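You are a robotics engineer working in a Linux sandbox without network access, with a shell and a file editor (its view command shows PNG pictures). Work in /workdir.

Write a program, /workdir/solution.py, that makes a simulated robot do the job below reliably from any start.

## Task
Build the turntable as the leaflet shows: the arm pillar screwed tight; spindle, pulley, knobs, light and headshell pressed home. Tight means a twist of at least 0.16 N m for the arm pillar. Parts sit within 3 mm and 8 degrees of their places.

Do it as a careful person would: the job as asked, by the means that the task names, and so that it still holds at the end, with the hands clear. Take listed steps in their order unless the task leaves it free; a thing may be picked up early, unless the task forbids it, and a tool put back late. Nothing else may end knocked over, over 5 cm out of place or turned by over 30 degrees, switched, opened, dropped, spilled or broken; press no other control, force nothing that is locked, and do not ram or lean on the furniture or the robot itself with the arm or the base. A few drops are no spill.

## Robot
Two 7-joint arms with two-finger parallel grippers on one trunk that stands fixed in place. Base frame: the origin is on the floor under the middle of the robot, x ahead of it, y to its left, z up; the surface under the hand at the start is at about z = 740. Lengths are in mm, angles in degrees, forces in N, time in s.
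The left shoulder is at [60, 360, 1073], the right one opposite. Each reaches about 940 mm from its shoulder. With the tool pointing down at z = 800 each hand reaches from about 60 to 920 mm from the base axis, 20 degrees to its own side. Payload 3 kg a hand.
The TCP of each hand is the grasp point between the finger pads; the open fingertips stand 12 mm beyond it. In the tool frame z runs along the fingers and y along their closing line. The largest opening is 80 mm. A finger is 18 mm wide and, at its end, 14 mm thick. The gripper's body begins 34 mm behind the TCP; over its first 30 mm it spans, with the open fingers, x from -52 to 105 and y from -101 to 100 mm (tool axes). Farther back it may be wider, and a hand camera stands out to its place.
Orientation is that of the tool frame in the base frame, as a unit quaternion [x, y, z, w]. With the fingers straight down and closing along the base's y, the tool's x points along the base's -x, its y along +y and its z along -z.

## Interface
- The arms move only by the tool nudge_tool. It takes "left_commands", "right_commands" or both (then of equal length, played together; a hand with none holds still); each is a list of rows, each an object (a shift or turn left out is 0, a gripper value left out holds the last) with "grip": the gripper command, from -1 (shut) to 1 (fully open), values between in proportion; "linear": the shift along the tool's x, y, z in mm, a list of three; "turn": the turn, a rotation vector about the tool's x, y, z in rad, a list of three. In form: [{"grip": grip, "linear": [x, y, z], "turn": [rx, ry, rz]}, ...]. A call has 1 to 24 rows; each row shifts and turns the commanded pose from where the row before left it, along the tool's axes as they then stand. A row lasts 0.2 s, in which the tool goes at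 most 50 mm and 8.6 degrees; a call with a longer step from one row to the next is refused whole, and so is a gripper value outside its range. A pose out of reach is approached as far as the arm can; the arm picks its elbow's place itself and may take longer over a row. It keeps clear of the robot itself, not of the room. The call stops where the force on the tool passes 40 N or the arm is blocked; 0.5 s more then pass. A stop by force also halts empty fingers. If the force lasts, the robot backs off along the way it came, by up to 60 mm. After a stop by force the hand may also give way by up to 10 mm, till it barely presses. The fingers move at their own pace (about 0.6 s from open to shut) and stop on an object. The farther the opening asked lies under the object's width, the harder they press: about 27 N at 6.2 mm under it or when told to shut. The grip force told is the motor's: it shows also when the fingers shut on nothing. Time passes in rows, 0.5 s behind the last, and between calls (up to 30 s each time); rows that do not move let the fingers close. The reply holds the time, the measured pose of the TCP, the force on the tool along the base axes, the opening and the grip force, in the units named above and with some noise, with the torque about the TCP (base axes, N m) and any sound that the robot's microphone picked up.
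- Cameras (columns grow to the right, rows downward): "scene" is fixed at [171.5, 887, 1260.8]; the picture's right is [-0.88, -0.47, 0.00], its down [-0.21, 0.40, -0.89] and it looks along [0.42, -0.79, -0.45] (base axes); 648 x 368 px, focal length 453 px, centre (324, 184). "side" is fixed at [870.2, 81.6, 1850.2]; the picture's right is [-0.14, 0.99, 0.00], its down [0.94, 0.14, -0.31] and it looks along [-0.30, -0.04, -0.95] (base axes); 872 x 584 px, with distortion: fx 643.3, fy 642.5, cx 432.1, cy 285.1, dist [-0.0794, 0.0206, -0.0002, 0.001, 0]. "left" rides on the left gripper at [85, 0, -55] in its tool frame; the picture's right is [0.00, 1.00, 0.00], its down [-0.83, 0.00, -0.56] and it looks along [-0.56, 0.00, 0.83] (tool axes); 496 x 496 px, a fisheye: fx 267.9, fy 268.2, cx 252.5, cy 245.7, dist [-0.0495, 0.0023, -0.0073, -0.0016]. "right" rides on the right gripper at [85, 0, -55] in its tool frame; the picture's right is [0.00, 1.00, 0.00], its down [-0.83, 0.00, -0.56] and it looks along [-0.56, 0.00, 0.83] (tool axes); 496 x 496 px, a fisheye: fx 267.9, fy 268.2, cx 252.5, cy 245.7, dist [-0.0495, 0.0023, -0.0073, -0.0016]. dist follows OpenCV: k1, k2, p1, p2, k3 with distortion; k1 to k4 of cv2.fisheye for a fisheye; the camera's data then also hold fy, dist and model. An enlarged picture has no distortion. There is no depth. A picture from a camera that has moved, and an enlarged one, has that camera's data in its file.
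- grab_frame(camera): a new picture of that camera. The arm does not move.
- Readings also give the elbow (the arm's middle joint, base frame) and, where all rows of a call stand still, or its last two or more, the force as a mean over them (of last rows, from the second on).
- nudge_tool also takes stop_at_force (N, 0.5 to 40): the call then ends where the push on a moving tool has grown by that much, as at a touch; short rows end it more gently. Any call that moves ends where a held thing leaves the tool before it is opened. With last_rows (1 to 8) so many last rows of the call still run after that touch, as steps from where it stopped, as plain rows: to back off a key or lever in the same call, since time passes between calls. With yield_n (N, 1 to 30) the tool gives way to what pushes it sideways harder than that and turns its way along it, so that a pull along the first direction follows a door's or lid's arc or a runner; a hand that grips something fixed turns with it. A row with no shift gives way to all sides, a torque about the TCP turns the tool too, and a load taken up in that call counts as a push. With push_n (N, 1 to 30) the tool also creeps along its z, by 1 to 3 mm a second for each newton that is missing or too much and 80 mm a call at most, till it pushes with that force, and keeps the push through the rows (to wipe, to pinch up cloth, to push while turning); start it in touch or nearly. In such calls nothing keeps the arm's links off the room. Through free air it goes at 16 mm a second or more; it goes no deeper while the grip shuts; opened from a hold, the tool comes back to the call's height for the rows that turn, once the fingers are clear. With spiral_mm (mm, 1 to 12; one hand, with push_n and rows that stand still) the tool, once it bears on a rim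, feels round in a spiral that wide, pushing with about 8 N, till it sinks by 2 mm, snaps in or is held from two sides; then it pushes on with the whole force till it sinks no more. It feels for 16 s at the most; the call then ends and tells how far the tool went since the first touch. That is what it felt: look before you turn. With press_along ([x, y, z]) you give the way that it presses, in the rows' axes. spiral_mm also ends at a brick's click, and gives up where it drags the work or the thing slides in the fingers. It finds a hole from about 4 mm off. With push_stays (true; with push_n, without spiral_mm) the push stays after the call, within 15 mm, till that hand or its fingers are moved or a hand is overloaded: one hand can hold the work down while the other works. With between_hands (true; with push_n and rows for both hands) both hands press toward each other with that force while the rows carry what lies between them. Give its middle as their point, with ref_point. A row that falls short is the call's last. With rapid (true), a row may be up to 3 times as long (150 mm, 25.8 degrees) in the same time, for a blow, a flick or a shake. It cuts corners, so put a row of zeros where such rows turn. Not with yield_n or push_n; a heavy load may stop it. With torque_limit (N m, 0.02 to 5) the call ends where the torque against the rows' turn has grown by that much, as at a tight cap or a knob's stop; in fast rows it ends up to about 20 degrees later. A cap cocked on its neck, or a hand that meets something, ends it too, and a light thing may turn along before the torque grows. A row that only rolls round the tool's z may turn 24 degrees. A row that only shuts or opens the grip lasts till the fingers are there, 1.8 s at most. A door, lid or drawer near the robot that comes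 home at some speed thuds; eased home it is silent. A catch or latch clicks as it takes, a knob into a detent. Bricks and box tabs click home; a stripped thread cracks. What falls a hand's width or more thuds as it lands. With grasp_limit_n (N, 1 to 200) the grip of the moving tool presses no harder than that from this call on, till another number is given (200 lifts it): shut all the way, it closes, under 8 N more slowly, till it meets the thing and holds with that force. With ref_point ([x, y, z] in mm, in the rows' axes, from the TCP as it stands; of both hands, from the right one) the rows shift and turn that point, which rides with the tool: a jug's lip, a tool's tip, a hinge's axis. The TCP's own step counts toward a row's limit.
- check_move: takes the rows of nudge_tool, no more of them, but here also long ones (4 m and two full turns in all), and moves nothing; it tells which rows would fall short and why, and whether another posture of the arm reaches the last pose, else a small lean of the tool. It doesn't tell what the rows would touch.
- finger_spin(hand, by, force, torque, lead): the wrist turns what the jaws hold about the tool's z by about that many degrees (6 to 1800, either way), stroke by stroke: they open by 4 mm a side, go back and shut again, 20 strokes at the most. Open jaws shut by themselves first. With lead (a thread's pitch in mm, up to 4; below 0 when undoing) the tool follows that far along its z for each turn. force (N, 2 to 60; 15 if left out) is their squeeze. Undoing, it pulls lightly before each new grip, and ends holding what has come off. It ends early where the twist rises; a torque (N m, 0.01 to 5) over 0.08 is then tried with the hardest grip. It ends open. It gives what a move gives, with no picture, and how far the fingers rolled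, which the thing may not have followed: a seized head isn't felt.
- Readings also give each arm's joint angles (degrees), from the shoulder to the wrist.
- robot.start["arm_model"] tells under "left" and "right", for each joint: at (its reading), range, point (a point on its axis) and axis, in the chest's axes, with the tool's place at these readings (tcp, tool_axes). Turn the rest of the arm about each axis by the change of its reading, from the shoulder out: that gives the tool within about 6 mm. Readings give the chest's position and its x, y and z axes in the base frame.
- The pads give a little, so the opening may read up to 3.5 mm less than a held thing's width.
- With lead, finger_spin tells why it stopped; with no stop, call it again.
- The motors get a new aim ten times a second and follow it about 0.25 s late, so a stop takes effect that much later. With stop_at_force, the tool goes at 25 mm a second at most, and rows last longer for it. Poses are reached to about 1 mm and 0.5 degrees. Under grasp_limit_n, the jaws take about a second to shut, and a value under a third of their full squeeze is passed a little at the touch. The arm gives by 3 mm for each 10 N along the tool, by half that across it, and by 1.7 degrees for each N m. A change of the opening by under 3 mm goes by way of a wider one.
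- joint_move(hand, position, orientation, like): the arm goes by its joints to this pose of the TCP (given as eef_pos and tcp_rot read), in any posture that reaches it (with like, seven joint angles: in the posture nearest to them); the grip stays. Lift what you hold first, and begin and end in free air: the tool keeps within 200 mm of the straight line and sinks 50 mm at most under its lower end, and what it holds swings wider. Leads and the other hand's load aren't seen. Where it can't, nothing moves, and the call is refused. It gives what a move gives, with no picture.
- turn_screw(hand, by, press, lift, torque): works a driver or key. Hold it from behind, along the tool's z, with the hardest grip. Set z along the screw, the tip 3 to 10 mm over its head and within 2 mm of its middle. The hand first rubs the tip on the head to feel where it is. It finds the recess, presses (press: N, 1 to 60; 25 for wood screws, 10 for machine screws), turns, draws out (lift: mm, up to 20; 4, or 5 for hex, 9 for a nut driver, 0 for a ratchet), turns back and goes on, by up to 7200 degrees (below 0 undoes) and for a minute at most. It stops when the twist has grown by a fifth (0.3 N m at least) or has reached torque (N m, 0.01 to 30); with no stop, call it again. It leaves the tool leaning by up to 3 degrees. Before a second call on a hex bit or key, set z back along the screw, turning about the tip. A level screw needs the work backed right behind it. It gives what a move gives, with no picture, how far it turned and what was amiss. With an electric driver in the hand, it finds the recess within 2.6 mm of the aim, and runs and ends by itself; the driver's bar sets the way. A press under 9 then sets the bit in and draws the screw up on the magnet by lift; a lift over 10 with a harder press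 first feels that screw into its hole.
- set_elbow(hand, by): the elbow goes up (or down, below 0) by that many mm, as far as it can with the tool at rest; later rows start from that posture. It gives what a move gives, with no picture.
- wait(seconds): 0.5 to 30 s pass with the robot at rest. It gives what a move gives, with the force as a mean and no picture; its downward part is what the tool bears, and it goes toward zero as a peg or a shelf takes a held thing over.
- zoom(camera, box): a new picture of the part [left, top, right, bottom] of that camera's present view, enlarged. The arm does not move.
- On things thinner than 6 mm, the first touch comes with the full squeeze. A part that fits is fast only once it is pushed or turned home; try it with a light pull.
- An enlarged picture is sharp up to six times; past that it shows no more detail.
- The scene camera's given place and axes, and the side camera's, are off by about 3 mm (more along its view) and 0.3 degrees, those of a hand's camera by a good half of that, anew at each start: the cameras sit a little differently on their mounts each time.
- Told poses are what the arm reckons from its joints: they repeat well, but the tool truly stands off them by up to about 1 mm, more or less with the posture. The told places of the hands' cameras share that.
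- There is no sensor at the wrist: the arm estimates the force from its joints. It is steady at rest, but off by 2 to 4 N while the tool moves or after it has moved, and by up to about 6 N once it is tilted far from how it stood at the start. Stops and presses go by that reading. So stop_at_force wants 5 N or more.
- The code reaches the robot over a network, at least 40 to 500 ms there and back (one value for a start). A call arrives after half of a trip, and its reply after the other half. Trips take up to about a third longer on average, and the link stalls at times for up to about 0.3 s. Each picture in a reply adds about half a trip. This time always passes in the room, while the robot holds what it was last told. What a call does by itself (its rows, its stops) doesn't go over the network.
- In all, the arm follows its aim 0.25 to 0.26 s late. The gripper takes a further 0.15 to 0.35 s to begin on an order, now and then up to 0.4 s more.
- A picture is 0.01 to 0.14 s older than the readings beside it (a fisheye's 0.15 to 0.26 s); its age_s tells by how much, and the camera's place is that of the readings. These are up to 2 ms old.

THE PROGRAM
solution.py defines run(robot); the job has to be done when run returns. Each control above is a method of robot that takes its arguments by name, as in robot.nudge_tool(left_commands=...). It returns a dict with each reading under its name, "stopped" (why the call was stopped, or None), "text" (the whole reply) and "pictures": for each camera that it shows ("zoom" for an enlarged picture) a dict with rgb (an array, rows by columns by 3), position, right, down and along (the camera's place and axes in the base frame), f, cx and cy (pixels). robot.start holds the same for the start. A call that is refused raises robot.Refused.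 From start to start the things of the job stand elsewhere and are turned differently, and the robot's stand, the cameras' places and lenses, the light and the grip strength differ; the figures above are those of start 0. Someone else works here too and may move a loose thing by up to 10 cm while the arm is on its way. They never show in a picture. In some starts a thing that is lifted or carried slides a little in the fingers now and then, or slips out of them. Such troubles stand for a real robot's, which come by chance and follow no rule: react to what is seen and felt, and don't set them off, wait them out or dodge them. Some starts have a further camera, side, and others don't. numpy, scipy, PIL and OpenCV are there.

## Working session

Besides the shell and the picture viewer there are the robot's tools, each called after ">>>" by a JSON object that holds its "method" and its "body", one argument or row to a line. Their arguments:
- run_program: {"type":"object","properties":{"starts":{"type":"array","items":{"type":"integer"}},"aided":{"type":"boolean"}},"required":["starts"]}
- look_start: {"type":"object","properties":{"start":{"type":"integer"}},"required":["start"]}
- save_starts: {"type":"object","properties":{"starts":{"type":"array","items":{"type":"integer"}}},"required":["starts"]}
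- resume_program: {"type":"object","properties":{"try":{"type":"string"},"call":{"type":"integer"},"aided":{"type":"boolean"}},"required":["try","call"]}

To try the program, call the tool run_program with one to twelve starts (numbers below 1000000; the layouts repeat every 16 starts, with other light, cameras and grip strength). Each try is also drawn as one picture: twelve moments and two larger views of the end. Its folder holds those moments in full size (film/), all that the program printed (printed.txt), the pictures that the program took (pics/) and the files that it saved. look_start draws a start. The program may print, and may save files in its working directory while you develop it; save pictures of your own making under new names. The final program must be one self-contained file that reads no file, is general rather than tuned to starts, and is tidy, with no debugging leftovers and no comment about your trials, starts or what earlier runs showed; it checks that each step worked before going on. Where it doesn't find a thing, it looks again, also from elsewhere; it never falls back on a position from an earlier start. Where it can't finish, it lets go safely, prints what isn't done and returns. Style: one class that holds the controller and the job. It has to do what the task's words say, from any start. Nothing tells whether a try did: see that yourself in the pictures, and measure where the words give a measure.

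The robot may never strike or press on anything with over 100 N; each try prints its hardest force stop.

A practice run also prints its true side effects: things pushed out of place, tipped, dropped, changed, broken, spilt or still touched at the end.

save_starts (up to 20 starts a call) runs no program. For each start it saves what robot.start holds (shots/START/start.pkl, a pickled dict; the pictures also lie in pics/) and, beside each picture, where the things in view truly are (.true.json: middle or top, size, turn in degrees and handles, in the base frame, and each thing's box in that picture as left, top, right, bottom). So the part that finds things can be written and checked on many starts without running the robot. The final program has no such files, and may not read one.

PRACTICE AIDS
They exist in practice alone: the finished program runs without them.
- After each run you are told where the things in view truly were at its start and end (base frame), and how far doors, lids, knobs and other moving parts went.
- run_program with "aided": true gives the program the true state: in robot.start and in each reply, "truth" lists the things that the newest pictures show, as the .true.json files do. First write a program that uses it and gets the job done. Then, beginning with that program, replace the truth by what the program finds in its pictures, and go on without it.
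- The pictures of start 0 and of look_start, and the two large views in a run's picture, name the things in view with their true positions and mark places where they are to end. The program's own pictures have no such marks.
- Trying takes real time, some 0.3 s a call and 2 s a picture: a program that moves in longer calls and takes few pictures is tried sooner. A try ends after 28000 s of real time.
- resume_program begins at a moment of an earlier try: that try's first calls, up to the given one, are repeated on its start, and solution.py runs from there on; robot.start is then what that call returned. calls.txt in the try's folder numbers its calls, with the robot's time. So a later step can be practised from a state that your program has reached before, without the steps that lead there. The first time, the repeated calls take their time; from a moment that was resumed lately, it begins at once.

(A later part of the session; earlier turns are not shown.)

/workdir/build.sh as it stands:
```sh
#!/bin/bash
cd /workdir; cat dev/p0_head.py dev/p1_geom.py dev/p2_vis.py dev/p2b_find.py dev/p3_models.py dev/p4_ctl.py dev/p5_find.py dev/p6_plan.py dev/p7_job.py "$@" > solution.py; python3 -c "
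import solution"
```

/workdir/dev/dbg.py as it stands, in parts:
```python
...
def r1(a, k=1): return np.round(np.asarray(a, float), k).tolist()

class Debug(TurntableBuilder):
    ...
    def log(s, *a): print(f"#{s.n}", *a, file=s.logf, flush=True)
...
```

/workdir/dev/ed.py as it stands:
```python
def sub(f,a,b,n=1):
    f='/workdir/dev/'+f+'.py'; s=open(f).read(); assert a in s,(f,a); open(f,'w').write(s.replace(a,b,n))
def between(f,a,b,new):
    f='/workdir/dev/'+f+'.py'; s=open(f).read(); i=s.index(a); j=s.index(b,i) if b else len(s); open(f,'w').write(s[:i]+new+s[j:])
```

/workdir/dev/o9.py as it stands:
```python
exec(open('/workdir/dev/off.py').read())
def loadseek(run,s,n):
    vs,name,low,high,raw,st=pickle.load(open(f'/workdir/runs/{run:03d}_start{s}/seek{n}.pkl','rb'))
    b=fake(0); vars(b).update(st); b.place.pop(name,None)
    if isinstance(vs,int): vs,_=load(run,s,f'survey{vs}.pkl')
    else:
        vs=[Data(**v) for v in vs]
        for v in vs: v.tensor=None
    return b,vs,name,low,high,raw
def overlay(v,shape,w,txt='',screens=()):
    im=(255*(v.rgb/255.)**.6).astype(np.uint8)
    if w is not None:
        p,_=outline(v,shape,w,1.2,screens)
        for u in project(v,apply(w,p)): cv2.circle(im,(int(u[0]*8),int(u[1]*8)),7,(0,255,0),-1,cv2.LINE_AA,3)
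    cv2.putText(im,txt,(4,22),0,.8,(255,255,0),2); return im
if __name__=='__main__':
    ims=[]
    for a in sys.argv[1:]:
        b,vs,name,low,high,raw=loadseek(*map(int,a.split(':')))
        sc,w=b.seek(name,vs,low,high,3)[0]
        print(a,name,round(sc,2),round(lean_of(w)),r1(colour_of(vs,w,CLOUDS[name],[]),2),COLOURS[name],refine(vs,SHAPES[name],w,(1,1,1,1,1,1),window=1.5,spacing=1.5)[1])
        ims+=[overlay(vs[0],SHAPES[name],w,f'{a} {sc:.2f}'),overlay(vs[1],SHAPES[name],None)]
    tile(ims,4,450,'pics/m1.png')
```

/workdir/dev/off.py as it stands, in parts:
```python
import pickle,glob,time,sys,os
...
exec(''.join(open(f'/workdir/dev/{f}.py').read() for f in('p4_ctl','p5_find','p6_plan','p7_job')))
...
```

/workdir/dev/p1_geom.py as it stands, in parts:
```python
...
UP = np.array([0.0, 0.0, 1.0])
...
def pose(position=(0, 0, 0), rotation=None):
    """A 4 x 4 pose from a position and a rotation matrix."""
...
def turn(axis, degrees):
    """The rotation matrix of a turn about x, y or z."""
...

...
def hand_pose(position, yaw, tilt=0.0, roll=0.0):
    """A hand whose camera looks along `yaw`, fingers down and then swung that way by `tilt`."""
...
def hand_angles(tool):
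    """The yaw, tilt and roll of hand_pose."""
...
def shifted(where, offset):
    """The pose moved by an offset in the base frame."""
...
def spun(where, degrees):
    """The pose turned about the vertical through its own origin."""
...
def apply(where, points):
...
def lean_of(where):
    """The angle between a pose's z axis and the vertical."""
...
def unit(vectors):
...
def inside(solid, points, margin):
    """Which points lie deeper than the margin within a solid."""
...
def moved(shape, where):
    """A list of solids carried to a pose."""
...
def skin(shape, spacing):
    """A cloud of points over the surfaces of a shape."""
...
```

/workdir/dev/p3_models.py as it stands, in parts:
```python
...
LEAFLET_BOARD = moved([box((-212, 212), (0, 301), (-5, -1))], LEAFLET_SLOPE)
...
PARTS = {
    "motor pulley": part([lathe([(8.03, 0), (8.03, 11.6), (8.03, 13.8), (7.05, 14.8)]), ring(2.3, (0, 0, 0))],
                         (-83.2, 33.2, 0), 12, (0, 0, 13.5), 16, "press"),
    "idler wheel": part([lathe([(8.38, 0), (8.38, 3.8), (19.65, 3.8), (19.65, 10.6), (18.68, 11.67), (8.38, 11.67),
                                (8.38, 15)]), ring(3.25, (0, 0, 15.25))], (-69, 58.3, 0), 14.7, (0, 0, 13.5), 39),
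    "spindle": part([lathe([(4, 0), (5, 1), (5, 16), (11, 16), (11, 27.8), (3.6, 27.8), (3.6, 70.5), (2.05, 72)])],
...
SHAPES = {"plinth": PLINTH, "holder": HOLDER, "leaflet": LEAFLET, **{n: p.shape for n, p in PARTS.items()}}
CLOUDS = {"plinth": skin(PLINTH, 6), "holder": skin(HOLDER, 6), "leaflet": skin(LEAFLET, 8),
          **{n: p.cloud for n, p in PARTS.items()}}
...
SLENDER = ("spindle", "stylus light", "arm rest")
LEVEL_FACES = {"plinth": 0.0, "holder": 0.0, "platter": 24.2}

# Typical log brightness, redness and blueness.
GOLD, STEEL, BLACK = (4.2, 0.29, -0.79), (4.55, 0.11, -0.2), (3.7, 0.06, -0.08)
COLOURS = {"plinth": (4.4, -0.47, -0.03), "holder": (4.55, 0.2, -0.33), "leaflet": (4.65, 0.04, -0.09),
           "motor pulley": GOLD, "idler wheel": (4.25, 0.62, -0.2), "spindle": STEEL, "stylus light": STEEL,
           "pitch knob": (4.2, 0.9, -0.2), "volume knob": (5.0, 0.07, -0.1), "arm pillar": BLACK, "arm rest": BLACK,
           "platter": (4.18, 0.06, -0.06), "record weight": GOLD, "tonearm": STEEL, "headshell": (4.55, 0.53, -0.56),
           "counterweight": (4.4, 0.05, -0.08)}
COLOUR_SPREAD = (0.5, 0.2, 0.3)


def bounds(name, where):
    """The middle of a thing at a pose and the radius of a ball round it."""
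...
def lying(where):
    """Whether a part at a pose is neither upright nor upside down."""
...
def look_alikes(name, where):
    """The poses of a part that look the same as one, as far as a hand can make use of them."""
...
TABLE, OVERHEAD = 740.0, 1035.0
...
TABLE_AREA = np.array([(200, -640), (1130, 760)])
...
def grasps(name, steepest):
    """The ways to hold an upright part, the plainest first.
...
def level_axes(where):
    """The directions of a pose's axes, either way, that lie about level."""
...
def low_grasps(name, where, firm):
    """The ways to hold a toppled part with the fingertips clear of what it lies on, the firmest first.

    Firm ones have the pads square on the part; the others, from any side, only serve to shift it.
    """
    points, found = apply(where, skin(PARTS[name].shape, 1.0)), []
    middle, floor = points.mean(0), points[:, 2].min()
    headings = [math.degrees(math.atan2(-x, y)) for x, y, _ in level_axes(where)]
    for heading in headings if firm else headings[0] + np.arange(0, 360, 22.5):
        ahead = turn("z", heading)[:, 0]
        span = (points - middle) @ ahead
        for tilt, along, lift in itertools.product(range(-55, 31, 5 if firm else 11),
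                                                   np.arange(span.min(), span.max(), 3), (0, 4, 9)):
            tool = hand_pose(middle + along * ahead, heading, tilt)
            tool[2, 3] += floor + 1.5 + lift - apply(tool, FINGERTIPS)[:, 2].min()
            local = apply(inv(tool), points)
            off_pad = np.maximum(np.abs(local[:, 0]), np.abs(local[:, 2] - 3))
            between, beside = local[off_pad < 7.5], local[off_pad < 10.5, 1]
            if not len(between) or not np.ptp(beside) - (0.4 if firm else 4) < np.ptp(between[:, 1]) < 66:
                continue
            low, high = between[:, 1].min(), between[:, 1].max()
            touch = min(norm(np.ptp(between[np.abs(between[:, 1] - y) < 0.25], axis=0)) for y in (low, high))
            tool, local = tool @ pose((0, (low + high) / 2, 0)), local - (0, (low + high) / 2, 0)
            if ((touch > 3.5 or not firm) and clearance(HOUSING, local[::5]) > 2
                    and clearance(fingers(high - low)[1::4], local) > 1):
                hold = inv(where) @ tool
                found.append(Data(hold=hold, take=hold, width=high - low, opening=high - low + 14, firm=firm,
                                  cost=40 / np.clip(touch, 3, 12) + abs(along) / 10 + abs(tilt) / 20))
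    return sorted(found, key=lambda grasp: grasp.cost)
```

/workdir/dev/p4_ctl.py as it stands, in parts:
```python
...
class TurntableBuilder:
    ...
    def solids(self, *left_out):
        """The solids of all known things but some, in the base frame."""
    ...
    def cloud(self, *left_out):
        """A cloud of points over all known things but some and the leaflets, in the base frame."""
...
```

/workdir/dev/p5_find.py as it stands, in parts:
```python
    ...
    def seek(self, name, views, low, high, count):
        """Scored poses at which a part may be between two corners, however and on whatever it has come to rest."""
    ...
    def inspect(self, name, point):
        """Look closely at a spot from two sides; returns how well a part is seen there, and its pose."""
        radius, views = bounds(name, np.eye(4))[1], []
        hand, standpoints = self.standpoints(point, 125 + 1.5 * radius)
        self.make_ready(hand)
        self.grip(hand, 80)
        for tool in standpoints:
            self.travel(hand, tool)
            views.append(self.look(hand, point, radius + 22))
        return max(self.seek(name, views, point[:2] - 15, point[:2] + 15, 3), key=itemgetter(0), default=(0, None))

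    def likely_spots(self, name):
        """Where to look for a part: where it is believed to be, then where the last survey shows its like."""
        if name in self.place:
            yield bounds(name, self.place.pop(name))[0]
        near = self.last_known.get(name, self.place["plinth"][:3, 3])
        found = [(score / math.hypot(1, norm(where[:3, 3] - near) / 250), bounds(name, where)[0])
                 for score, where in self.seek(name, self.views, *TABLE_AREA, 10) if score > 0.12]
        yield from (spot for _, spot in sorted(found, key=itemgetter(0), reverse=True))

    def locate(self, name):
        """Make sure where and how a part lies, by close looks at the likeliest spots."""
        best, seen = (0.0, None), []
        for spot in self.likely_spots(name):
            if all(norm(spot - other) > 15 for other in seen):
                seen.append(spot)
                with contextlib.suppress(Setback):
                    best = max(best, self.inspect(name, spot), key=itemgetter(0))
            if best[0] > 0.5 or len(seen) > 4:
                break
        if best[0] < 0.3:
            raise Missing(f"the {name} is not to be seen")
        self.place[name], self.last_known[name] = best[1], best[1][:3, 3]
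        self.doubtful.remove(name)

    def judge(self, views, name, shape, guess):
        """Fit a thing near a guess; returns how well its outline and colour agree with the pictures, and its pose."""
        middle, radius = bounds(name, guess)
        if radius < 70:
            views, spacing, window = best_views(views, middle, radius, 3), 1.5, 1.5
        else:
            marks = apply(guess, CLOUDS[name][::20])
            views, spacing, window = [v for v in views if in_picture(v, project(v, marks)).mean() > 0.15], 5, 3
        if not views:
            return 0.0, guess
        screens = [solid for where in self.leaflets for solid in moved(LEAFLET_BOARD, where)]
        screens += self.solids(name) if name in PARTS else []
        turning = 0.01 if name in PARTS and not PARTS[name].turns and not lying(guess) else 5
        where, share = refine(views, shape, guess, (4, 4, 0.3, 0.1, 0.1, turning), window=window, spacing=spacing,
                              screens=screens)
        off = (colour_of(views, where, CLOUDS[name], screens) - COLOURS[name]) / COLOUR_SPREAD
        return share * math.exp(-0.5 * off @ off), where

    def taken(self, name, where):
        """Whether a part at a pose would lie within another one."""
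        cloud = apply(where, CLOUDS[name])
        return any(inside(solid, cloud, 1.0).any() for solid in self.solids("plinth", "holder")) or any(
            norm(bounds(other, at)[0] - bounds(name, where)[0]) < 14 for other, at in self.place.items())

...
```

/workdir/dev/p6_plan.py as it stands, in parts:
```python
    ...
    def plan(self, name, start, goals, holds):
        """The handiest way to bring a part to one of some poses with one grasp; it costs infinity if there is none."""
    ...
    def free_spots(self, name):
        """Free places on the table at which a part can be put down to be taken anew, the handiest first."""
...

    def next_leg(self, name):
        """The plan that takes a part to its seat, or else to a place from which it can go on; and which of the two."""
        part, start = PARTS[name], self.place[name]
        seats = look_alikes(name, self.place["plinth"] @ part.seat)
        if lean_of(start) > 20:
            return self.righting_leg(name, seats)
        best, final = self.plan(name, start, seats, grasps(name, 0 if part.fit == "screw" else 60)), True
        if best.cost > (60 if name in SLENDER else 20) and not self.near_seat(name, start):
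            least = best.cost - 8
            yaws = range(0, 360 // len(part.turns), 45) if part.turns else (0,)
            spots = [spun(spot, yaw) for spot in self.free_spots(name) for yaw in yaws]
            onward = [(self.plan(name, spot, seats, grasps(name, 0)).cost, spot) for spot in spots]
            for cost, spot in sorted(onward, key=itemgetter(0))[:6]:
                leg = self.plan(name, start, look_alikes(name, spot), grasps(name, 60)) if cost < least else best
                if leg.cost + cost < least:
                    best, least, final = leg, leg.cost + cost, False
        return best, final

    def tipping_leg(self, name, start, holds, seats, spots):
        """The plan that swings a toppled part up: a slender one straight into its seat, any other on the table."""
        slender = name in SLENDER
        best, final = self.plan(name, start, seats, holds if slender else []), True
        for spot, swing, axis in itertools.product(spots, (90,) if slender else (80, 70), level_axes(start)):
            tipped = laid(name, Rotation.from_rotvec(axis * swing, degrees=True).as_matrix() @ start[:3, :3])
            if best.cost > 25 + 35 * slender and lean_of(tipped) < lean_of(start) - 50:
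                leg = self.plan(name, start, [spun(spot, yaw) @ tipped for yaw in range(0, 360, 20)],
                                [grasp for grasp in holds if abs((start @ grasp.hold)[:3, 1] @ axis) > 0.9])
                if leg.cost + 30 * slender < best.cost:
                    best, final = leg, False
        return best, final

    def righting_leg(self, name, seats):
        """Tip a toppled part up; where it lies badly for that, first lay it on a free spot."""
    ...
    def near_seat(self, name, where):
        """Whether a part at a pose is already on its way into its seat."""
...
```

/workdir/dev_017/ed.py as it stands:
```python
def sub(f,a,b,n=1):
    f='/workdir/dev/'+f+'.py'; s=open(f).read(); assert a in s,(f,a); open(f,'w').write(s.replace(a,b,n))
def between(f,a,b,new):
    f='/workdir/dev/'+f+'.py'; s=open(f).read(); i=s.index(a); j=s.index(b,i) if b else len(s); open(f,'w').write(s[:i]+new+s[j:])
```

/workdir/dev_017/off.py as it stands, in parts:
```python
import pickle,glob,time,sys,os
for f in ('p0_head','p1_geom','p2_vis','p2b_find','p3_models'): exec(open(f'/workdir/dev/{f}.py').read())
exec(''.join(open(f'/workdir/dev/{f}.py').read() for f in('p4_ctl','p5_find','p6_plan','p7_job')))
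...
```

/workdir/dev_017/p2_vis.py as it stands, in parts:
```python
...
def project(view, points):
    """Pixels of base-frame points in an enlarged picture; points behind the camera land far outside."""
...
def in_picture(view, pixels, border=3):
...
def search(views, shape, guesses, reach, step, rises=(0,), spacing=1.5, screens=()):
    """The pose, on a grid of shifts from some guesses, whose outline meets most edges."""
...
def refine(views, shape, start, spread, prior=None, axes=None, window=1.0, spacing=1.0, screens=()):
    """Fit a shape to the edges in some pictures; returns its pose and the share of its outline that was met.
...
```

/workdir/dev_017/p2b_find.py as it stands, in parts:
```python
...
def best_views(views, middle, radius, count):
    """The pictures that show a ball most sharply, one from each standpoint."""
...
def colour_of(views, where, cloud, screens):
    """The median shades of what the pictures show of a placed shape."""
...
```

View /workdir/pics/m1.png

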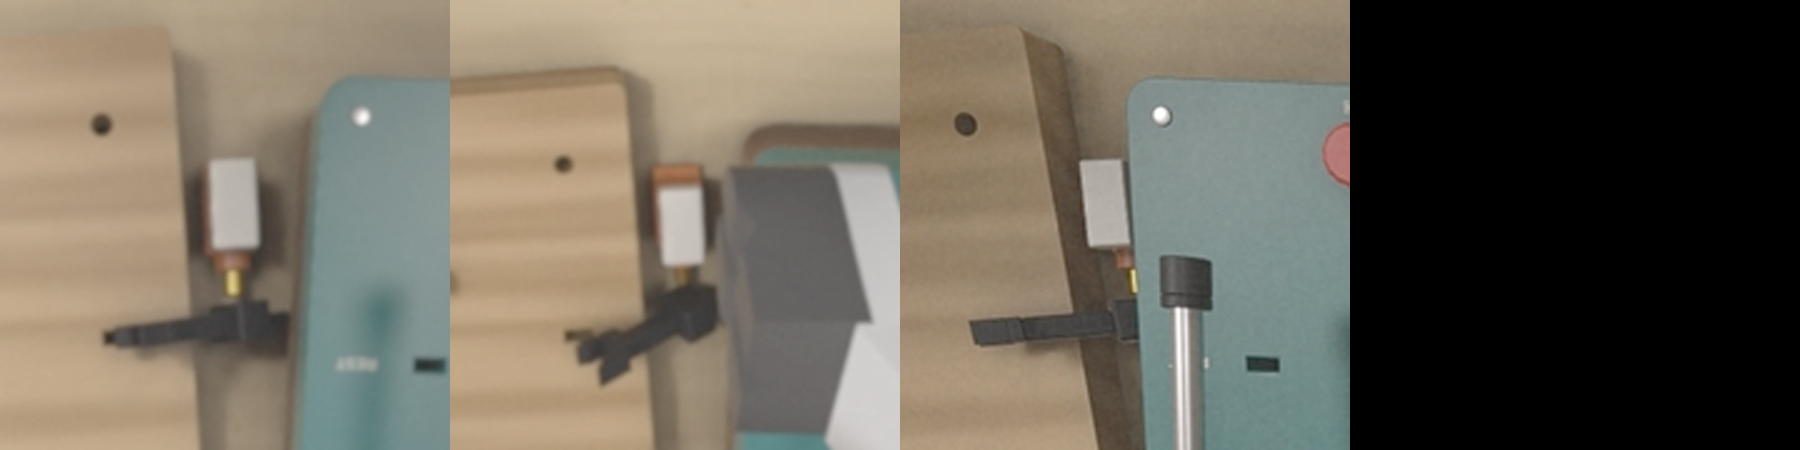

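```bash
cd /workdir && cat > /tmp/e1.py <<'EOF'
exec(open('/workdir/dev/ed.py').read())
between('p5_find','    def judge(','    def taken(','''    def judge(self, views, name, shape, guess, resting=True):
        """Fit a thing near a guess; returns how well its outline and colour agree with the pictures, and its pose."""
        middle, radius = bounds(name, guess)
        if radius < 70:
            views, spacing, window = best_views(views, middle, radius, 3), 1.5, 1.5
        else:
            marks = apply(guess, CLOUDS[name][::20])
            views, spacing, window = [v for v in views if in_picture(v, project(v, marks)).mean() > 0.15], 5, 3
        if not views:
            return 0.0, guess
        screens = [solid for where in self.leaflets for solid in moved(LEAFLET_BOARD, where)]
        screens += self.solids(name) if name in PARTS else []
        turning = 0.01 if name in PARTS and not PARTS[name].turns and not lying(guess) else 5
        spread = (4, 4, 0.3, 0.1, 0.1, turning) if resting else (4, 4, 4, 5, 5, 5)
        where, share = refine(views, shape, guess, spread, window=window, spacing=spacing, screens=screens)
        if name in HOLLOW and lean_of(where) > 160:
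            share *= 0.5 + refine(views, shape[-1:], where, [0.1] * 6, screens=screens)[1]
        seen = colour_of(views, where, CLOUDS[name], screens + moved(shape[len(SHAPES[name]):], where))
        colours = [COLOURS[name]]
        if name == "headshell" and lean_of(where) > 20:
            colours = np.linspace(COLOURS[name], WHITE, 5)
        return share * math.exp(-0.5 * norm((seen - colours) / COLOUR_SPREAD, axis=1).min() ** 2), where

''')
sub('p3_models','''GOLD, STEEL, BLACK = (4.2, 0.29, -0.79), (4.55, 0.11, -0.2), (3.7, 0.06, -0.08)''','''GOLD, STEEL, BLACK, WHITE = (4.2, 0.29, -0.79), (4.55, 0.11, -0.2), (3.7, 0.06, -0.08), (4.9, 0.07, -0.1)''')
sub('p3_models','"volume knob": (5.0, 0.07, -0.1)','"volume knob": WHITE')
sub('p3_models','''LEVEL_FACES =''','''HOLLOW = ("motor pulley", "pitch knob", "volume knob")
LEVEL_FACES =''')
sub('p5_find','''        return max(self.seek(name, views, point[:2] - 15, point[:2] + 15, 3), key=itemgetter(0), default=(0, None))
''','''        found = self.seek(name, views, point[:2] - 15, point[:2] + 15, 3) or [(0.0, None)]
        if 0.09 < found[0][0] < CERTAIN:
            found += [self.propped(name, views, guess) for _, guess in found[:4]]
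        return max(found, key=itemgetter(0))

    def propped(self, name, views, guess):
        """Fit a part near a guess with one of its ends raised on something; returns how well it is seen and its pose."""
        middle, screens, where = bounds(name, guess)[0], self.solids(name), guess
        axis = unit(np.cross(UP, guess[:3, 2])) if lying(guess) else guess[:3, 0]
        for step, reach, leans in ((3, 18, range(-48, 49, 8)), (1, 3, (-4, 0, 4))):
            turns = [Rotation.from_rotvec(UP * yaw, degrees=True) * Rotation.from_rotvec(axis * lean, degrees=True)
                     for yaw in (-1.5 * step - 2, 0, 1.5 * step + 2) for lean in leans]
            guesses = [pose(middle, t.as_matrix()) @ shifted(where, -middle) for t in turns]
            where = search(views, SHAPES[name], guesses, reach, step, np.arange(-reach, reach + 1, step), 2.5, screens)
            middle = bounds(name, where)[0]
        score, where = self.judge(views, name, SHAPES[name], where, resting=False)
        sunk = apply(where, CLOUDS[name])[:, 2].min() < TABLE - 3 or self.taken(name, where)
        return 0.0 if sunk else 0.8 * score, where
''')
sub('p3_models','''COLOUR_SPREAD = (0.5, 0.2, 0.3)
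''','''COLOUR_SPREAD = (0.5, 0.2, 0.3)
CERTAIN, LIKELY = 0.32, 0.22
''')
sub('p5_find','if best[0] > 0.5 or len(seen) > 4:','if best[0] > CERTAIN or len(seen) > 4:')
sub('p5_find','if best[0] < 0.3:','if best[0] < LIKELY:')
between('p5_find','        near = self.last_known.get(name','    def locate(','''        near = self.last_known.get(name, self.place["plinth"][:3, 3])
        for reach, count in ((220, 3), (1500, 4)):
            corners = np.clip([near[:2] - reach, near[:2] + reach], *TABLE_AREA)
            found = [(score / math.hypot(1, norm(where[:3, 3] - near) / 150), bounds(name, where)[0])
                     for score, where in self.seek(name, self.views, *corners, 10) if score > 0.1]
            spots = []
            for _, spot in sorted(found, key=itemgetter(0), reverse=True):
                if all(norm(spot - other) > 20 for other in spots):
                    spots.append(spot)
            yield from spots[:count]

''')
sub('p5_find','if best[0] > CERTAIN or len(seen) > 4:','if best[0] > CERTAIN:')
EOF
python3 /tmp/e1.py; cat > /tmp/t.py <<'EOF'
__name__='x'; exec(open('/workdir/dev/o9.py').read())
ims=[]
for a in sys.argv[1:]:
    b,vs,name,low,high,raw=loadseek(*map(int,a.split(':')))
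    f=b.seek(name,vs,low,high,3); t=time.time()
    g=[b.propped(name,vs,w) for _,w in f[:4]] if f[0][0]<CERTAIN else []
    print(a,name,[(round(float(sc),2),round(lean_of(w))) for sc,w in f[:3]],f'{time.time()-t:.0f}s',[(round(float(sc),2),r1(bounds(name,w)[0],0),round(lean_of(w))) for sc,w in g],raw['centre'],raw['tilt'],flush=True)
EOF
(python3 /tmp/t.py 18:3:936 18:3:944 18:3:1009 18:3:1076 18:3:1084 18:3:520 18:3:952 > /tmp/a.txt 2>&1 & python3 /tmp/t.py 18:0:429 18:0:556 18:0:358 18:0:85 18:3:370 18:3:445 18:0:491 18:0:434 18:0:823 18:3:1509 18:3:834 18:3:1330 > /tmp/b.txt 2>&1; wait; cat /tmp/a.txt /tmp/b.txt)
```

```text
18:3:936 arm rest [(0.16, 90), (0.13, 90), (0.12, 93)] 9s [(0.2, [560.0, -97.0, 765.0], 75), (0.0, [573.0, -140.0, 760.0], 131), (0.05, [572.0, -123.0, 779.0], 132), (0.26, [561.0, -101.0, 762.0], 62)] [561.0, -101.0, 761.0] 58
18:3:944 arm rest [(0.13, 90), (0.12, 90), (0.11, 93)] 10s [(0.0, [568.0, -125.0, 756.0], 62), (0.15, [564.0, -124.0, 768.0], 83), (0.08, [578.0, -99.0, 755.0], 98), (0.12, [567.0, -130.0, 761.0], 56)] [561.0, -101.0, 761.0] 58
18:3:1009 arm rest [(0.12, 90), (0.06, 93), (0.06, 90)] 8s [(0.08, [563.0, -136.0, 788.0], 132), (0.0, [534.0, -184.0, 762.0], 138), (0.02, [533.0, -171.0, 767.0], 50), (0.02, [543.0, -169.0, 782.0], 138)] [561.0, -101.0, 761.0] 58
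18:3:1076 arm rest [(0.14, 93), (0.14, 90), (0.12, 90)] 9s [(0.14, [566.0, -126.0, 766.0], 53), (0.14, [565.0, -118.0, 765.0], 54), (0.15, [571.0, -128.0, 759.0], 61), (0.11, [566.0, -127.0, 763.0], 57)] [561.0, -101.0, 761.0] 58
18:3:1084 arm rest [(0.16, 90), (0.15, 90), (0.12, 93)] 8s [(0.15, [560.0, -96.0, 761.0], 87), (0.16, [561.0, -95.0, 764.0], 86), (0.08, [578.0, -100.0, 752.0], 99), (0.14, [567.0, -124.0, 766.0], 85)] [561.0, -101.0, 761.0] 58
18:3:520 arm pillar [(0.28, 107), (0.14, 107), (0.11, 107)] 6s [(0.5, [713.0, -56.0, 751.0], 108), (0.0, [678.0, -47.0, 759.0], 68), (0.53, [713.0, -56.0, 751.0], 108), (0.0, [718.0, -51.0, 749.0], 55)] [713.0, -57.0, 751.0] 107
18:3:952 arm rest [(0.06, 93), (0.06, 90), (0.06, 0)] 8s [(0.0, [534.0, 301.0, 785.0], 125), (0.0, [569.0, 268.0, 760.0], 63), (0.01, [567.0, 349.0, 804.0], 53), (0.0, [514.0, 331.0, 779.0], 120)] [561.0, -101.0, 761.0] 58
18:0:429 volume knob [(0.46, 0), (0.25, 180), (0.22, 90)] 0s [] [535.0, 486.0, 749.0] 0
18:0:556 volume knob [(0.74, 180), (0.52, 0), (0.27, 90)] 0s [] [400.0, -102.0, 749.0] 180
18:0:358 pitch knob [(0.57, 0), (0.23, 180), (0.13, 90)] 0s [] [739.0, 141.0, 749.0] 0
18:0:85 motor pulley [(0.8, 0), (0.29, 180), (0.27, 90)] 0s [] [702.0, 290.0, 748.0] 0
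18:3:370 pitch knob [(0.69, 0), (0.28, 180), (0.21, 90)] 0s [] [553.0, 54.0, 793.0] 0
18:3:445 volume knob [(0.63, 0), (0.24, 180), (0.22, 90)] 0s [] [769.0, 409.0, 749.0] 0
18:0:491 volume knob [(0.23, 0), (0.19, 0), (0.11, 180)] 5s [(0.35, [641.0, 619.0, 761.0], 32), (0.32, [686.0, 571.0, 766.0], 34), (0.35, [684.0, 569.0, 772.0], 143), (0.1, [481.0, 423.0, 785.0], 90)] [398.0, -102.0, 749.0] 87
18:0:434 volume knob [(0.13, 0), (0.08, 0), (0.07, 90)] 4s [(0.12, [692.0, 633.0, 757.0], 4), (0.1, [694.0, 606.0, 764.0], 51), (0.21, [693.0, 628.0, 762.0], 141), (0.19, [700.0, 623.0, 755.0], 38)] [535.0, 486.0, 749.0] 0
18:0:823 arm rest [(0.13, 90), (0.1, 90), (0.09, 90)] 8s [(0.0, [467.0, 290.0, 766.0], 118), (0.0, [484.0, 308.0, 756.0], 141), (0.0, [486.0, 308.0, 757.0], 144), (0.0, [454.0, 297.0, 779.0], 130)] [636.0, -158.0, 781.0] 0
18:3:1509 counterweight [(0.18, 0), (0.18, 90), (0.18, 90)] 4s [(0.25, [522.0, -92.0, 754.0], 6), (0.0, [519.0, -91.0, 749.0], 86), (0.0, [518.0, -90.0, 743.0], 106), (0.19, [522.0, -92.0, 754.0], 174)] [680.0, -108.0, 751.0] 90
18:3:834 arm rest [(0.14, 90), (0.12, 90), (0.07, 90)] 8s [(0.0, [605.0, 415.0, 764.0], 119), (0.0, [617.0, 408.0, 762.0], 110), (0.0, [624.0, 405.0, 758.0], 54), (0.0, [653.0, 374.0, 763.0], 111)] [565.0, -132.0, 781.0] 0
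18:3:1330 headshell [(0.54, 176), (0.48, 176), (0.47, 166)] 0s [] [527.0, -92.0, 750.0] 94
```

```bash
cd /workdir && cat > /tmp/e1.py <<'EOF'
exec(open('/workdir/dev/ed.py').read())
between('p5_find','    def propped(','    def likely_spots(','''    def propped(self, name, views, guess):
        """Fit a long part near a guess with one end raised on something; returns how well it is seen, and its pose."""
        middle, screens, where = bounds(name, guess)[0], self.solids(name), guess
        axis = unit(np.cross(UP, guess[:3, 2])) if lying(guess) else guess[:3, 0]
        for step, reach, leans in ((3, 30, range(-48, 49, 8)), (1, 3, (-4, 0, 4))):
            turns = [Rotation.from_rotvec(UP * yaw, degrees=True) * Rotation.from_rotvec(axis * lean, degrees=True)
                     for yaw in (-1.5 * step - 2, 0, 1.5 * step + 2) for lean in leans]
            guesses = [pose(middle, t.as_matrix()) @ shifted(where, -middle) for t in turns]
            where = search(views, SHAPES[name], guesses, reach, step, step * np.arange(-4, 5), 2.5, screens)
            middle = bounds(name, where)[0]
        score, where = self.judge(views, name, SHAPES[name], where, resting=False)
        sunk = apply(where, CLOUDS[name])[:, 2].min() < TABLE - 3 or self.taken(name, where)
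        return 0.0 if sunk else 0.9 * score, where

''')
sub('p5_find','if 0.09 < found[0][0] < CERTAIN:','if 0.09 < found[0][0] < CERTAIN and np.ptp(CLOUDS[name][:, 2]) > 50:')
sub('p5_find','for _, guess in found[:4]]','for _, guess in found[:6]]')
EOF
python3 /tmp/e1.py; sed -i 's/f\[:4\]/f[:6]/' /tmp/t.py
(python3 /tmp/t.py 18:3:936 18:3:944 18:3:1009 18:3:520 > /tmp/a.txt 2>&1 & python3 /tmp/t.py 18:3:1076 18:3:1084 18:3:834 18:0:823 > /tmp/b.txt 2>&1; wait; cat /tmp/a.txt /tmp/b.txt | sed 's/\.0\b//g')
```

```text
18:3:936 arm rest [(0.16, 90), (0.13, 90), (0.12, 93)] 35s [(0.18, [561, -95, 765], 85), (0.05, [564, -157, 781], 46), (0.05, [559, -140, 780], 133), (0.29, [561, -101, 762], 62), (0.05, [559, -138, 782], 136), (0.11, [574, -82, 750], 96)] [561, -101, 761] 58
18:3:944 arm rest [(0.13, 90), (0.12, 90), (0.11, 93)] 35s [(0, [568, -125, 756], 62), (0.16, [564, -124, 768], 83), (0.15, [567, -131, 760], 56), (0.04, [544, -144, 776], 129), (0.03, [541, -170, 778], 133), (0.04, [534, -182, 764], 136)] [561, -101, 761] 58
18:3:1009 arm rest [(0.12, 90), (0.06, 93), (0.06, 90)] 31s [(0.05, [567, -146, 778], 133), (0, [534, -184, 762], 138), (0, [568, -190, 762], 126), (0.02, [543, -169, 782], 138), (0, [534, -184, 763], 137), (0.03, [541, -168, 778], 134)] [561, -101, 761] 58
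18:3:520 arm pillar [(0.28, 107), (0.14, 107), (0.11, 107)] 23s [(0.56, [713, -56, 751], 108), (0, [678, -47, 759], 68), (0.58, [713, -56, 751], 108), (0, [682, -62, 757], 30), (0, [721, -38, 761], 52), (0.09, [692, -72, 771], 44)] [713, -57, 751] 107
18:3:1076 arm rest [(0.14, 93), (0.14, 90), (0.12, 90)] 32s [(0.16, [566, -126, 766], 53), (0.16, [565, -118, 765], 54), (0.17, [571, -128, 759], 61), (0.12, [566, -127, 763], 57), (0.03, [568, -187, 767], 127), (0.05, [534, -179, 765], 125)] [561, -101, 761] 58
18:3:1084 arm rest [(0.16, 90), (0.15, 90), (0.12, 93)] 36s [(0.17, [560, -96, 761], 87), (0.21, [561, -95, 765], 84), (0, [573, -136, 754], 52), (0.16, [567, -124, 766], 85), (0.14, [565, -124, 765], 84), (0.06, [566, -139, 783], 133)] [561, -101, 761] 58
18:3:834 arm rest [(0.14, 90), (0.12, 90), (0.07, 90)] 36s [(0, [605, 415, 764], 119), (0, [617, 408, 762], 110), (0, [624, 405, 757], 54), (0, [653, 374, 763], 111), (0, [576, 411, 793], 8), (0, [623, 408, 782], 122)] [565, -132, 781] 0
18:0:823 arm rest [(0.13, 90), (0.1, 90), (0.09, 90)] 27s [(0, [467, 290, 766], 118), (0, [487, 305, 760], 143), (0, [490, 308, 757], 144), (0, [454, 297, 779], 130), (0, [496, 308, 758], 138), (0, [523, 292, 784], 23)] [636, -158, 781] 0
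```

```bash
cd /workdir && cat > /tmp/e1.py <<'EOF'
exec(open('/workdir/dev/ed.py').read())
between('p5_find','    def propped(','    def likely_spots(','''    def propped(self, name, views, guess):
        """Scored poses of a long part along the line of a guess, with one end raised on something."""
        middle, screens, found = bounds(name, guess)[0], self.solids(name), []
        heading = math.degrees(math.atan2(guess[1, 2], guess[0, 2]))
        for end, roll, lean in itertools.product((0, 180), (0, 90) if PARTS[name].turns else (0,), range(40, 141, 20)):
            where = pose(middle, turn("z", heading + end) @ turn("y", lean) @ turn("z", roll))
            where = shifted(where, middle - bounds(name, where)[0])
            for step, reach, swing in ((3, 27, 7), (1, 3, 3)):
                pivot = bounds(name, where)[0]
                guesses = [pose(pivot, turn("z", heading + yaw) @ turn("y", dip) @ turn("z", -heading))
                           @ shifted(where, -pivot) for yaw, dip in itertools.product((-swing, 0, swing), repeat=2)]
                where = search(views, SHAPES[name], guesses, reach, step, step * np.arange(-4, 5), 3, screens)
            score, where = self.judge(views, name, SHAPES[name], where, resting=False)
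            if apply(where, CLOUDS[name])[:, 2].min() > TABLE - 3 and not self.taken(name, where):
                found.append((0.9 * score, where))
        return found

''')
sub('p5_find','found += [self.propped(name, views, guess) for _, guess in found[:6]]','found += self.propped(name, views, next((w for _, w in found if lying(w)), found[0][1]))')
EOF
python3 /tmp/e1.py; sed -i 's/g=\[b.propped(name,vs,w) for _,w in f\[:6\]\]/g=sorted(b.propped(name,vs,next(w for _,w in f if lying(w))),key=itemgetter(0))[::-1][:3]/' /tmp/t.py
(python3 /tmp/t.py 18:3:936 18:3:944 18:3:1009 18:3:520 > /tmp/a.txt 2>&1 & python3 /tmp/t.py 18:3:1076 18:3:1084 18:3:834 18:0:823 > /tmp/b.txt 2>&1; wait; cat /tmp/a.txt /tmp/b.txt | sed 's/\.0\b//g')
```

```text
18:3:936 arm rest [(0.16, 90), (0.13, 90), (0.12, 93)] 20s [(0.32, [560, -71, 765], 109), (0.3, [562, -71, 765], 109), (0.23, [561, -95, 762], 91)] [561, -101, 761] 58
18:3:944 arm rest [(0.13, 90), (0.12, 90), (0.11, 93)] 23s [(0.28, [561, -101, 761], 61), (0.2, [560, -95, 765], 83), (0.17, [561, -94, 763], 89)] [561, -101, 761] 58
18:3:1009 arm rest [(0.12, 90), (0.06, 93), (0.06, 90)] 26s [(0.27, [561, -101, 761], 61), (0.2, [563, -112, 768], 125), (0.18, [561, -93, 763], 89)] [561, -101, 761] 58
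18:3:520 arm pillar [(0.28, 107), (0.14, 107), (0.11, 107)] 9s [(0.58, [713, -56, 751], 108), (0.58, [713, -56, 751], 108), (0.25, [714, -58, 759], 128)] [713, -57, 751] 107
18:3:1076 arm rest [(0.14, 93), (0.14, 90), (0.12, 90)] 24s [(0.27, [562, -101, 762], 55), (0.2, [561, -95, 764], 89), (0.18, [563, -111, 770], 129)] [561, -101, 761] 58
18:3:1084 arm rest [(0.16, 90), (0.15, 90), (0.12, 93)] 19s [(0.22, [560, -95, 766], 84), (0.2, [559, -70, 761], 108), (0.2, [561, -71, 759], 108)] [561, -101, 761] 58
18:3:834 arm rest [(0.14, 90), (0.12, 90), (0.07, 90)] 24s [(0.07, [614, 409, 783], 92), (0.06, [612, 410, 784], 116), (0.06, [597, 396, 786], 111)] [565, -132, 781] 0
18:0:823 arm rest [(0.13, 90), (0.1, 90), (0.09, 90)] 22s [(0.11, [496, 284, 777], 68), (0.08, [459, 299, 787], 89), (0.08, [465, 292, 782], 102)] [636, -158, 781] 0
```

```bash
cd /workdir && cat > /tmp/e1.py <<'EOF'
exec(open('/workdir/dev/ed.py').read())
sub('p5_find','''            if apply(where, CLOUDS[name])[:, 2].min() > TABLE - 3 and not self.taken(name, where):
''','''            cloud = apply(where, CLOUDS[name])
            if cloud[:, 2].min() > TABLE - 3 and not any(inside(solid, cloud, 2.5).any() for solid in screens):
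''')
between('p3_models','    points, found = apply(where, skin(','            tool = hand_pose(middle','''    step = max(3.0, bounds(name, where)[1] / 14)
    points, found = apply(where, skin(PARTS[name].shape, step / 3)), []
    middle, floor = points.mean(0), points[:, 2].min()
    lifts = np.arange(0, 0.55 * np.ptp(points[:, 2]), 1.5 * step)
    headings = [math.degrees(math.atan2(-x, y)) for x, y, _ in level_axes(where)]
    for heading in headings if firm else sum(headings[:1]) + np.arange(0, 360, 22.5):
        ahead = turn("z", heading)[:, 0]
        span = (points - middle) @ ahead
        for tilt, along, lift in itertools.product(range(-55, 31, 5 if firm else 11),
                                                   np.arange(span.min(), span.max(), step), lifts):
''')
between('p6_plan','    def next_leg(','    def tipping_leg(','''    def next_leg(self, name):
        """The plan that takes a part to its seat, or else to a place from which it can go on; and which of the two."""
        part, start = PARTS[name], self.place[name]
        seats = look_alikes(name, self.place["plinth"] @ part.seat)
        if lean_of(start) > 20:
            return self.righting_leg(name, seats)
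        best, final = self.plan(name, start, seats, grasps(name, 0 if part.fit == "screw" else 60)), True
        if best.cost > (60 if name in SLENDER else 20) and not self.near_seat(name, start):
            least = best.cost - 8
            yaws = range(0, 360 // len(part.turns), 45) if part.turns else (0,)
            spots = [spun(spot, yaw) for spot in self.free_spots(name) for yaw in yaws]
            onward = [(self.plan(name, spot, seats, grasps(name, 0)).cost, spot) for spot in spots]
            for rough in (False, True):
                if not rough or least == math.inf:
                    holds = low_grasps(name, start, False) if rough else grasps(name, 60)
                    for cost, spot in sorted(onward, key=itemgetter(0))[:6]:
                        leg = self.plan(name, start, look_alikes(name, spot), holds) if cost < least else best
                        if leg.cost + cost < least:
                            best, least, final = leg, leg.cost + cost, False
        return best, final

''')
sub('p3_models','"""The ways to hold a toppled part with the fingertips clear of what it lies on, the firmest first.','"""The ways to hold a part as it lies, with the fingertips clear of the ground, the firmest first.')
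EOF
python3 /tmp/e1.py; cat > /tmp/t2.py <<'EOF'
__name__='x'; exec(open('/workdir/dev/o9.py').read())
for a in sys.argv[1:]:
    b,vs,name,low,high,raw=loadseek(*map(int,a.split(':')))
    f=b.seek(name,vs,low,high,3)
    if f[0][0]<CERTAIN and name=='arm rest': f+=b.propped(name,vs,next(w for _,w in f if lying(w)))
    sc,w=max(f,key=itemgetter(0)); b.place[name]=w; t=time.time(); p,final=b.next_leg(name)
    print(a,name,round(sc,2),r1(bounds(name,w)[0]),round(lean_of(w)),f'{time.time()-t:.0f}s',p.cost,final,p.cost<1e9 and (p.hand,r1(hand_angles(p.source@p.grasp.take),0),r1(hand_angles(p.target@p.grasp.hold),0),r1(p.target[:3,3],0),round(lean_of(p.target)),p.grasp.firm,round(p.grasp.width)),flush=True)
EOF
(python3 /tmp/t2.py 18:3:936 18:3:1084 > /tmp/a.txt 2>&1 & python3 /tmp/t2.py 18:3:1330 18:3:1553 > /tmp/b.txt 2>&1; wait; cat /tmp/a.txt /tmp/b.txt | sed 's/\.0\b//g')
```

```text
18:3:936 arm rest 0.16 [562.8, -99.1, 749.1] 90 7s 30.48784149444639 True ('right', [102, 25, 0], [-92, -65, -0], [574, -30, 773], 0, True, 14)
18:3:1084 arm rest 0.16 [563.2, -99, 749.1] 90 7s 39.99239682738631 True ('right', [103, 25, 0], [-92, -65, 0], [575, -30, 773], 0, True, 14)
18:3:1330 headshell 0.54 [526.8, -90.6, 750.5] 176 39s 21.021259389621726 False ('left', [-88, -40, 0], [90, -40, 0], [601, 360, 760], 176, True, 29)
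18:3:1553 counterweight 0.56 [680.2, -106.9, 751.1] 0 134s 26.940158008968783 False ('right', [158, 11, 0], [22, 11, 0], [760, -300, 740], 0, False, 24)
```

```bash
cd /workdir && cat > /tmp/e1.py <<'EOF'
exec(open('/workdir/dev/ed.py').read())
sub('p5_find','''and not any(inside(solid, cloud, 2.5).any() for solid in screens):''','''and all(inside(solid, cloud, 2.0).mean() < 0.1 for solid in screens):''')
EOF
python3 /tmp/e1.py; (python3 /tmp/t2.py 18:3:936 18:3:1084 > /tmp/a.txt 2>&1 & python3 /tmp/t2.py 18:3:944 18:3:1076 > /tmp/b.txt 2>&1; wait; cat /tmp/a.txt /tmp/b.txt | sed 's/\.0\b//g')
cat > lg.py <<'EOF'
import sys,re,glob
for a in sys.argv[1:]:
    r,*s=a.split(':')
    for d in sorted(glob.glob(f'runs/{int(r):03d}_start{s[0] if s else "*"}')):
        print('==',d); L=open(d+'/log.txt').read().replace('np.float64','').split('\n'); out=[]
        for i,l in enumerate(L):
            l=re.sub(r'\.0\b','',l).replace("'",'')
            if 'INSPECT' in l:
                m=re.match(r'(#\d+) +INSPECT (\D+) \[.*?\] -> (\S+) (.*?) (\{.*)?$',l)
                tr=re.search(r'centre: (\[.*?\]), tilt: (\d+)',l)
                out.append(f"{m[1]} insp {m[2].split()[-1]} {m[3]} {m[4]} true {tr[1] if tr else ''} {tr[2] if tr else ''}" if m else l[:150])
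            elif re.search('DROP|SETBACK|GIVE|SPIRAL',l): out.append(l[:130])
            elif 'SURVEY' in l: out.append(re.sub(r'\[\[.*?\]\]','',l)[:200])
            elif ' plan ' in l and ('final False' in l or float(l.split('cost ')[1].split()[0])>12): out.append(re.sub(r'\.0\b','',L[i-1].split(None,2)[2])+' '+l[:125])
            elif 'stopped=' in l and 'stopped=None' not in l and 'finger_spin' not in l: out.append(l[:140])
        print('\n'.join(out))
EOF
```

```text
18:3:936 arm rest 0.18 [559.7, -95.8, 764] 85 5s 14.345572646851855 True ('right', [-81, -35, 0], [85, 50, -0], [574, -30, 773], 0, True, 10)
18:3:1084 arm rest 0.22 [560.4, -95, 765.7] 84 2s 20.776013974774756 True ('right', [97, 25, 0], [-97, -59, 2], [575, -30, 773], 0, True, 11)
18:3:944 arm rest 0.28 [561.3, -100.9, 760.9] 61 6s 7.818956210977307 True ('right', [98, 25, 0], [88, -36, 0], [574, -30, 773], 0, True, 10)
18:3:1076 arm rest 0.27 [561.8, -100.8, 762] 55 5s 7.289491004721915 True ('right', [97, 20, -0], [88, -35, 0], [575, -30, 773], 0, True, 10)
```

```bash
cd /workdir && ./build.sh dev/dbg.py
```

```text
(no output)
```

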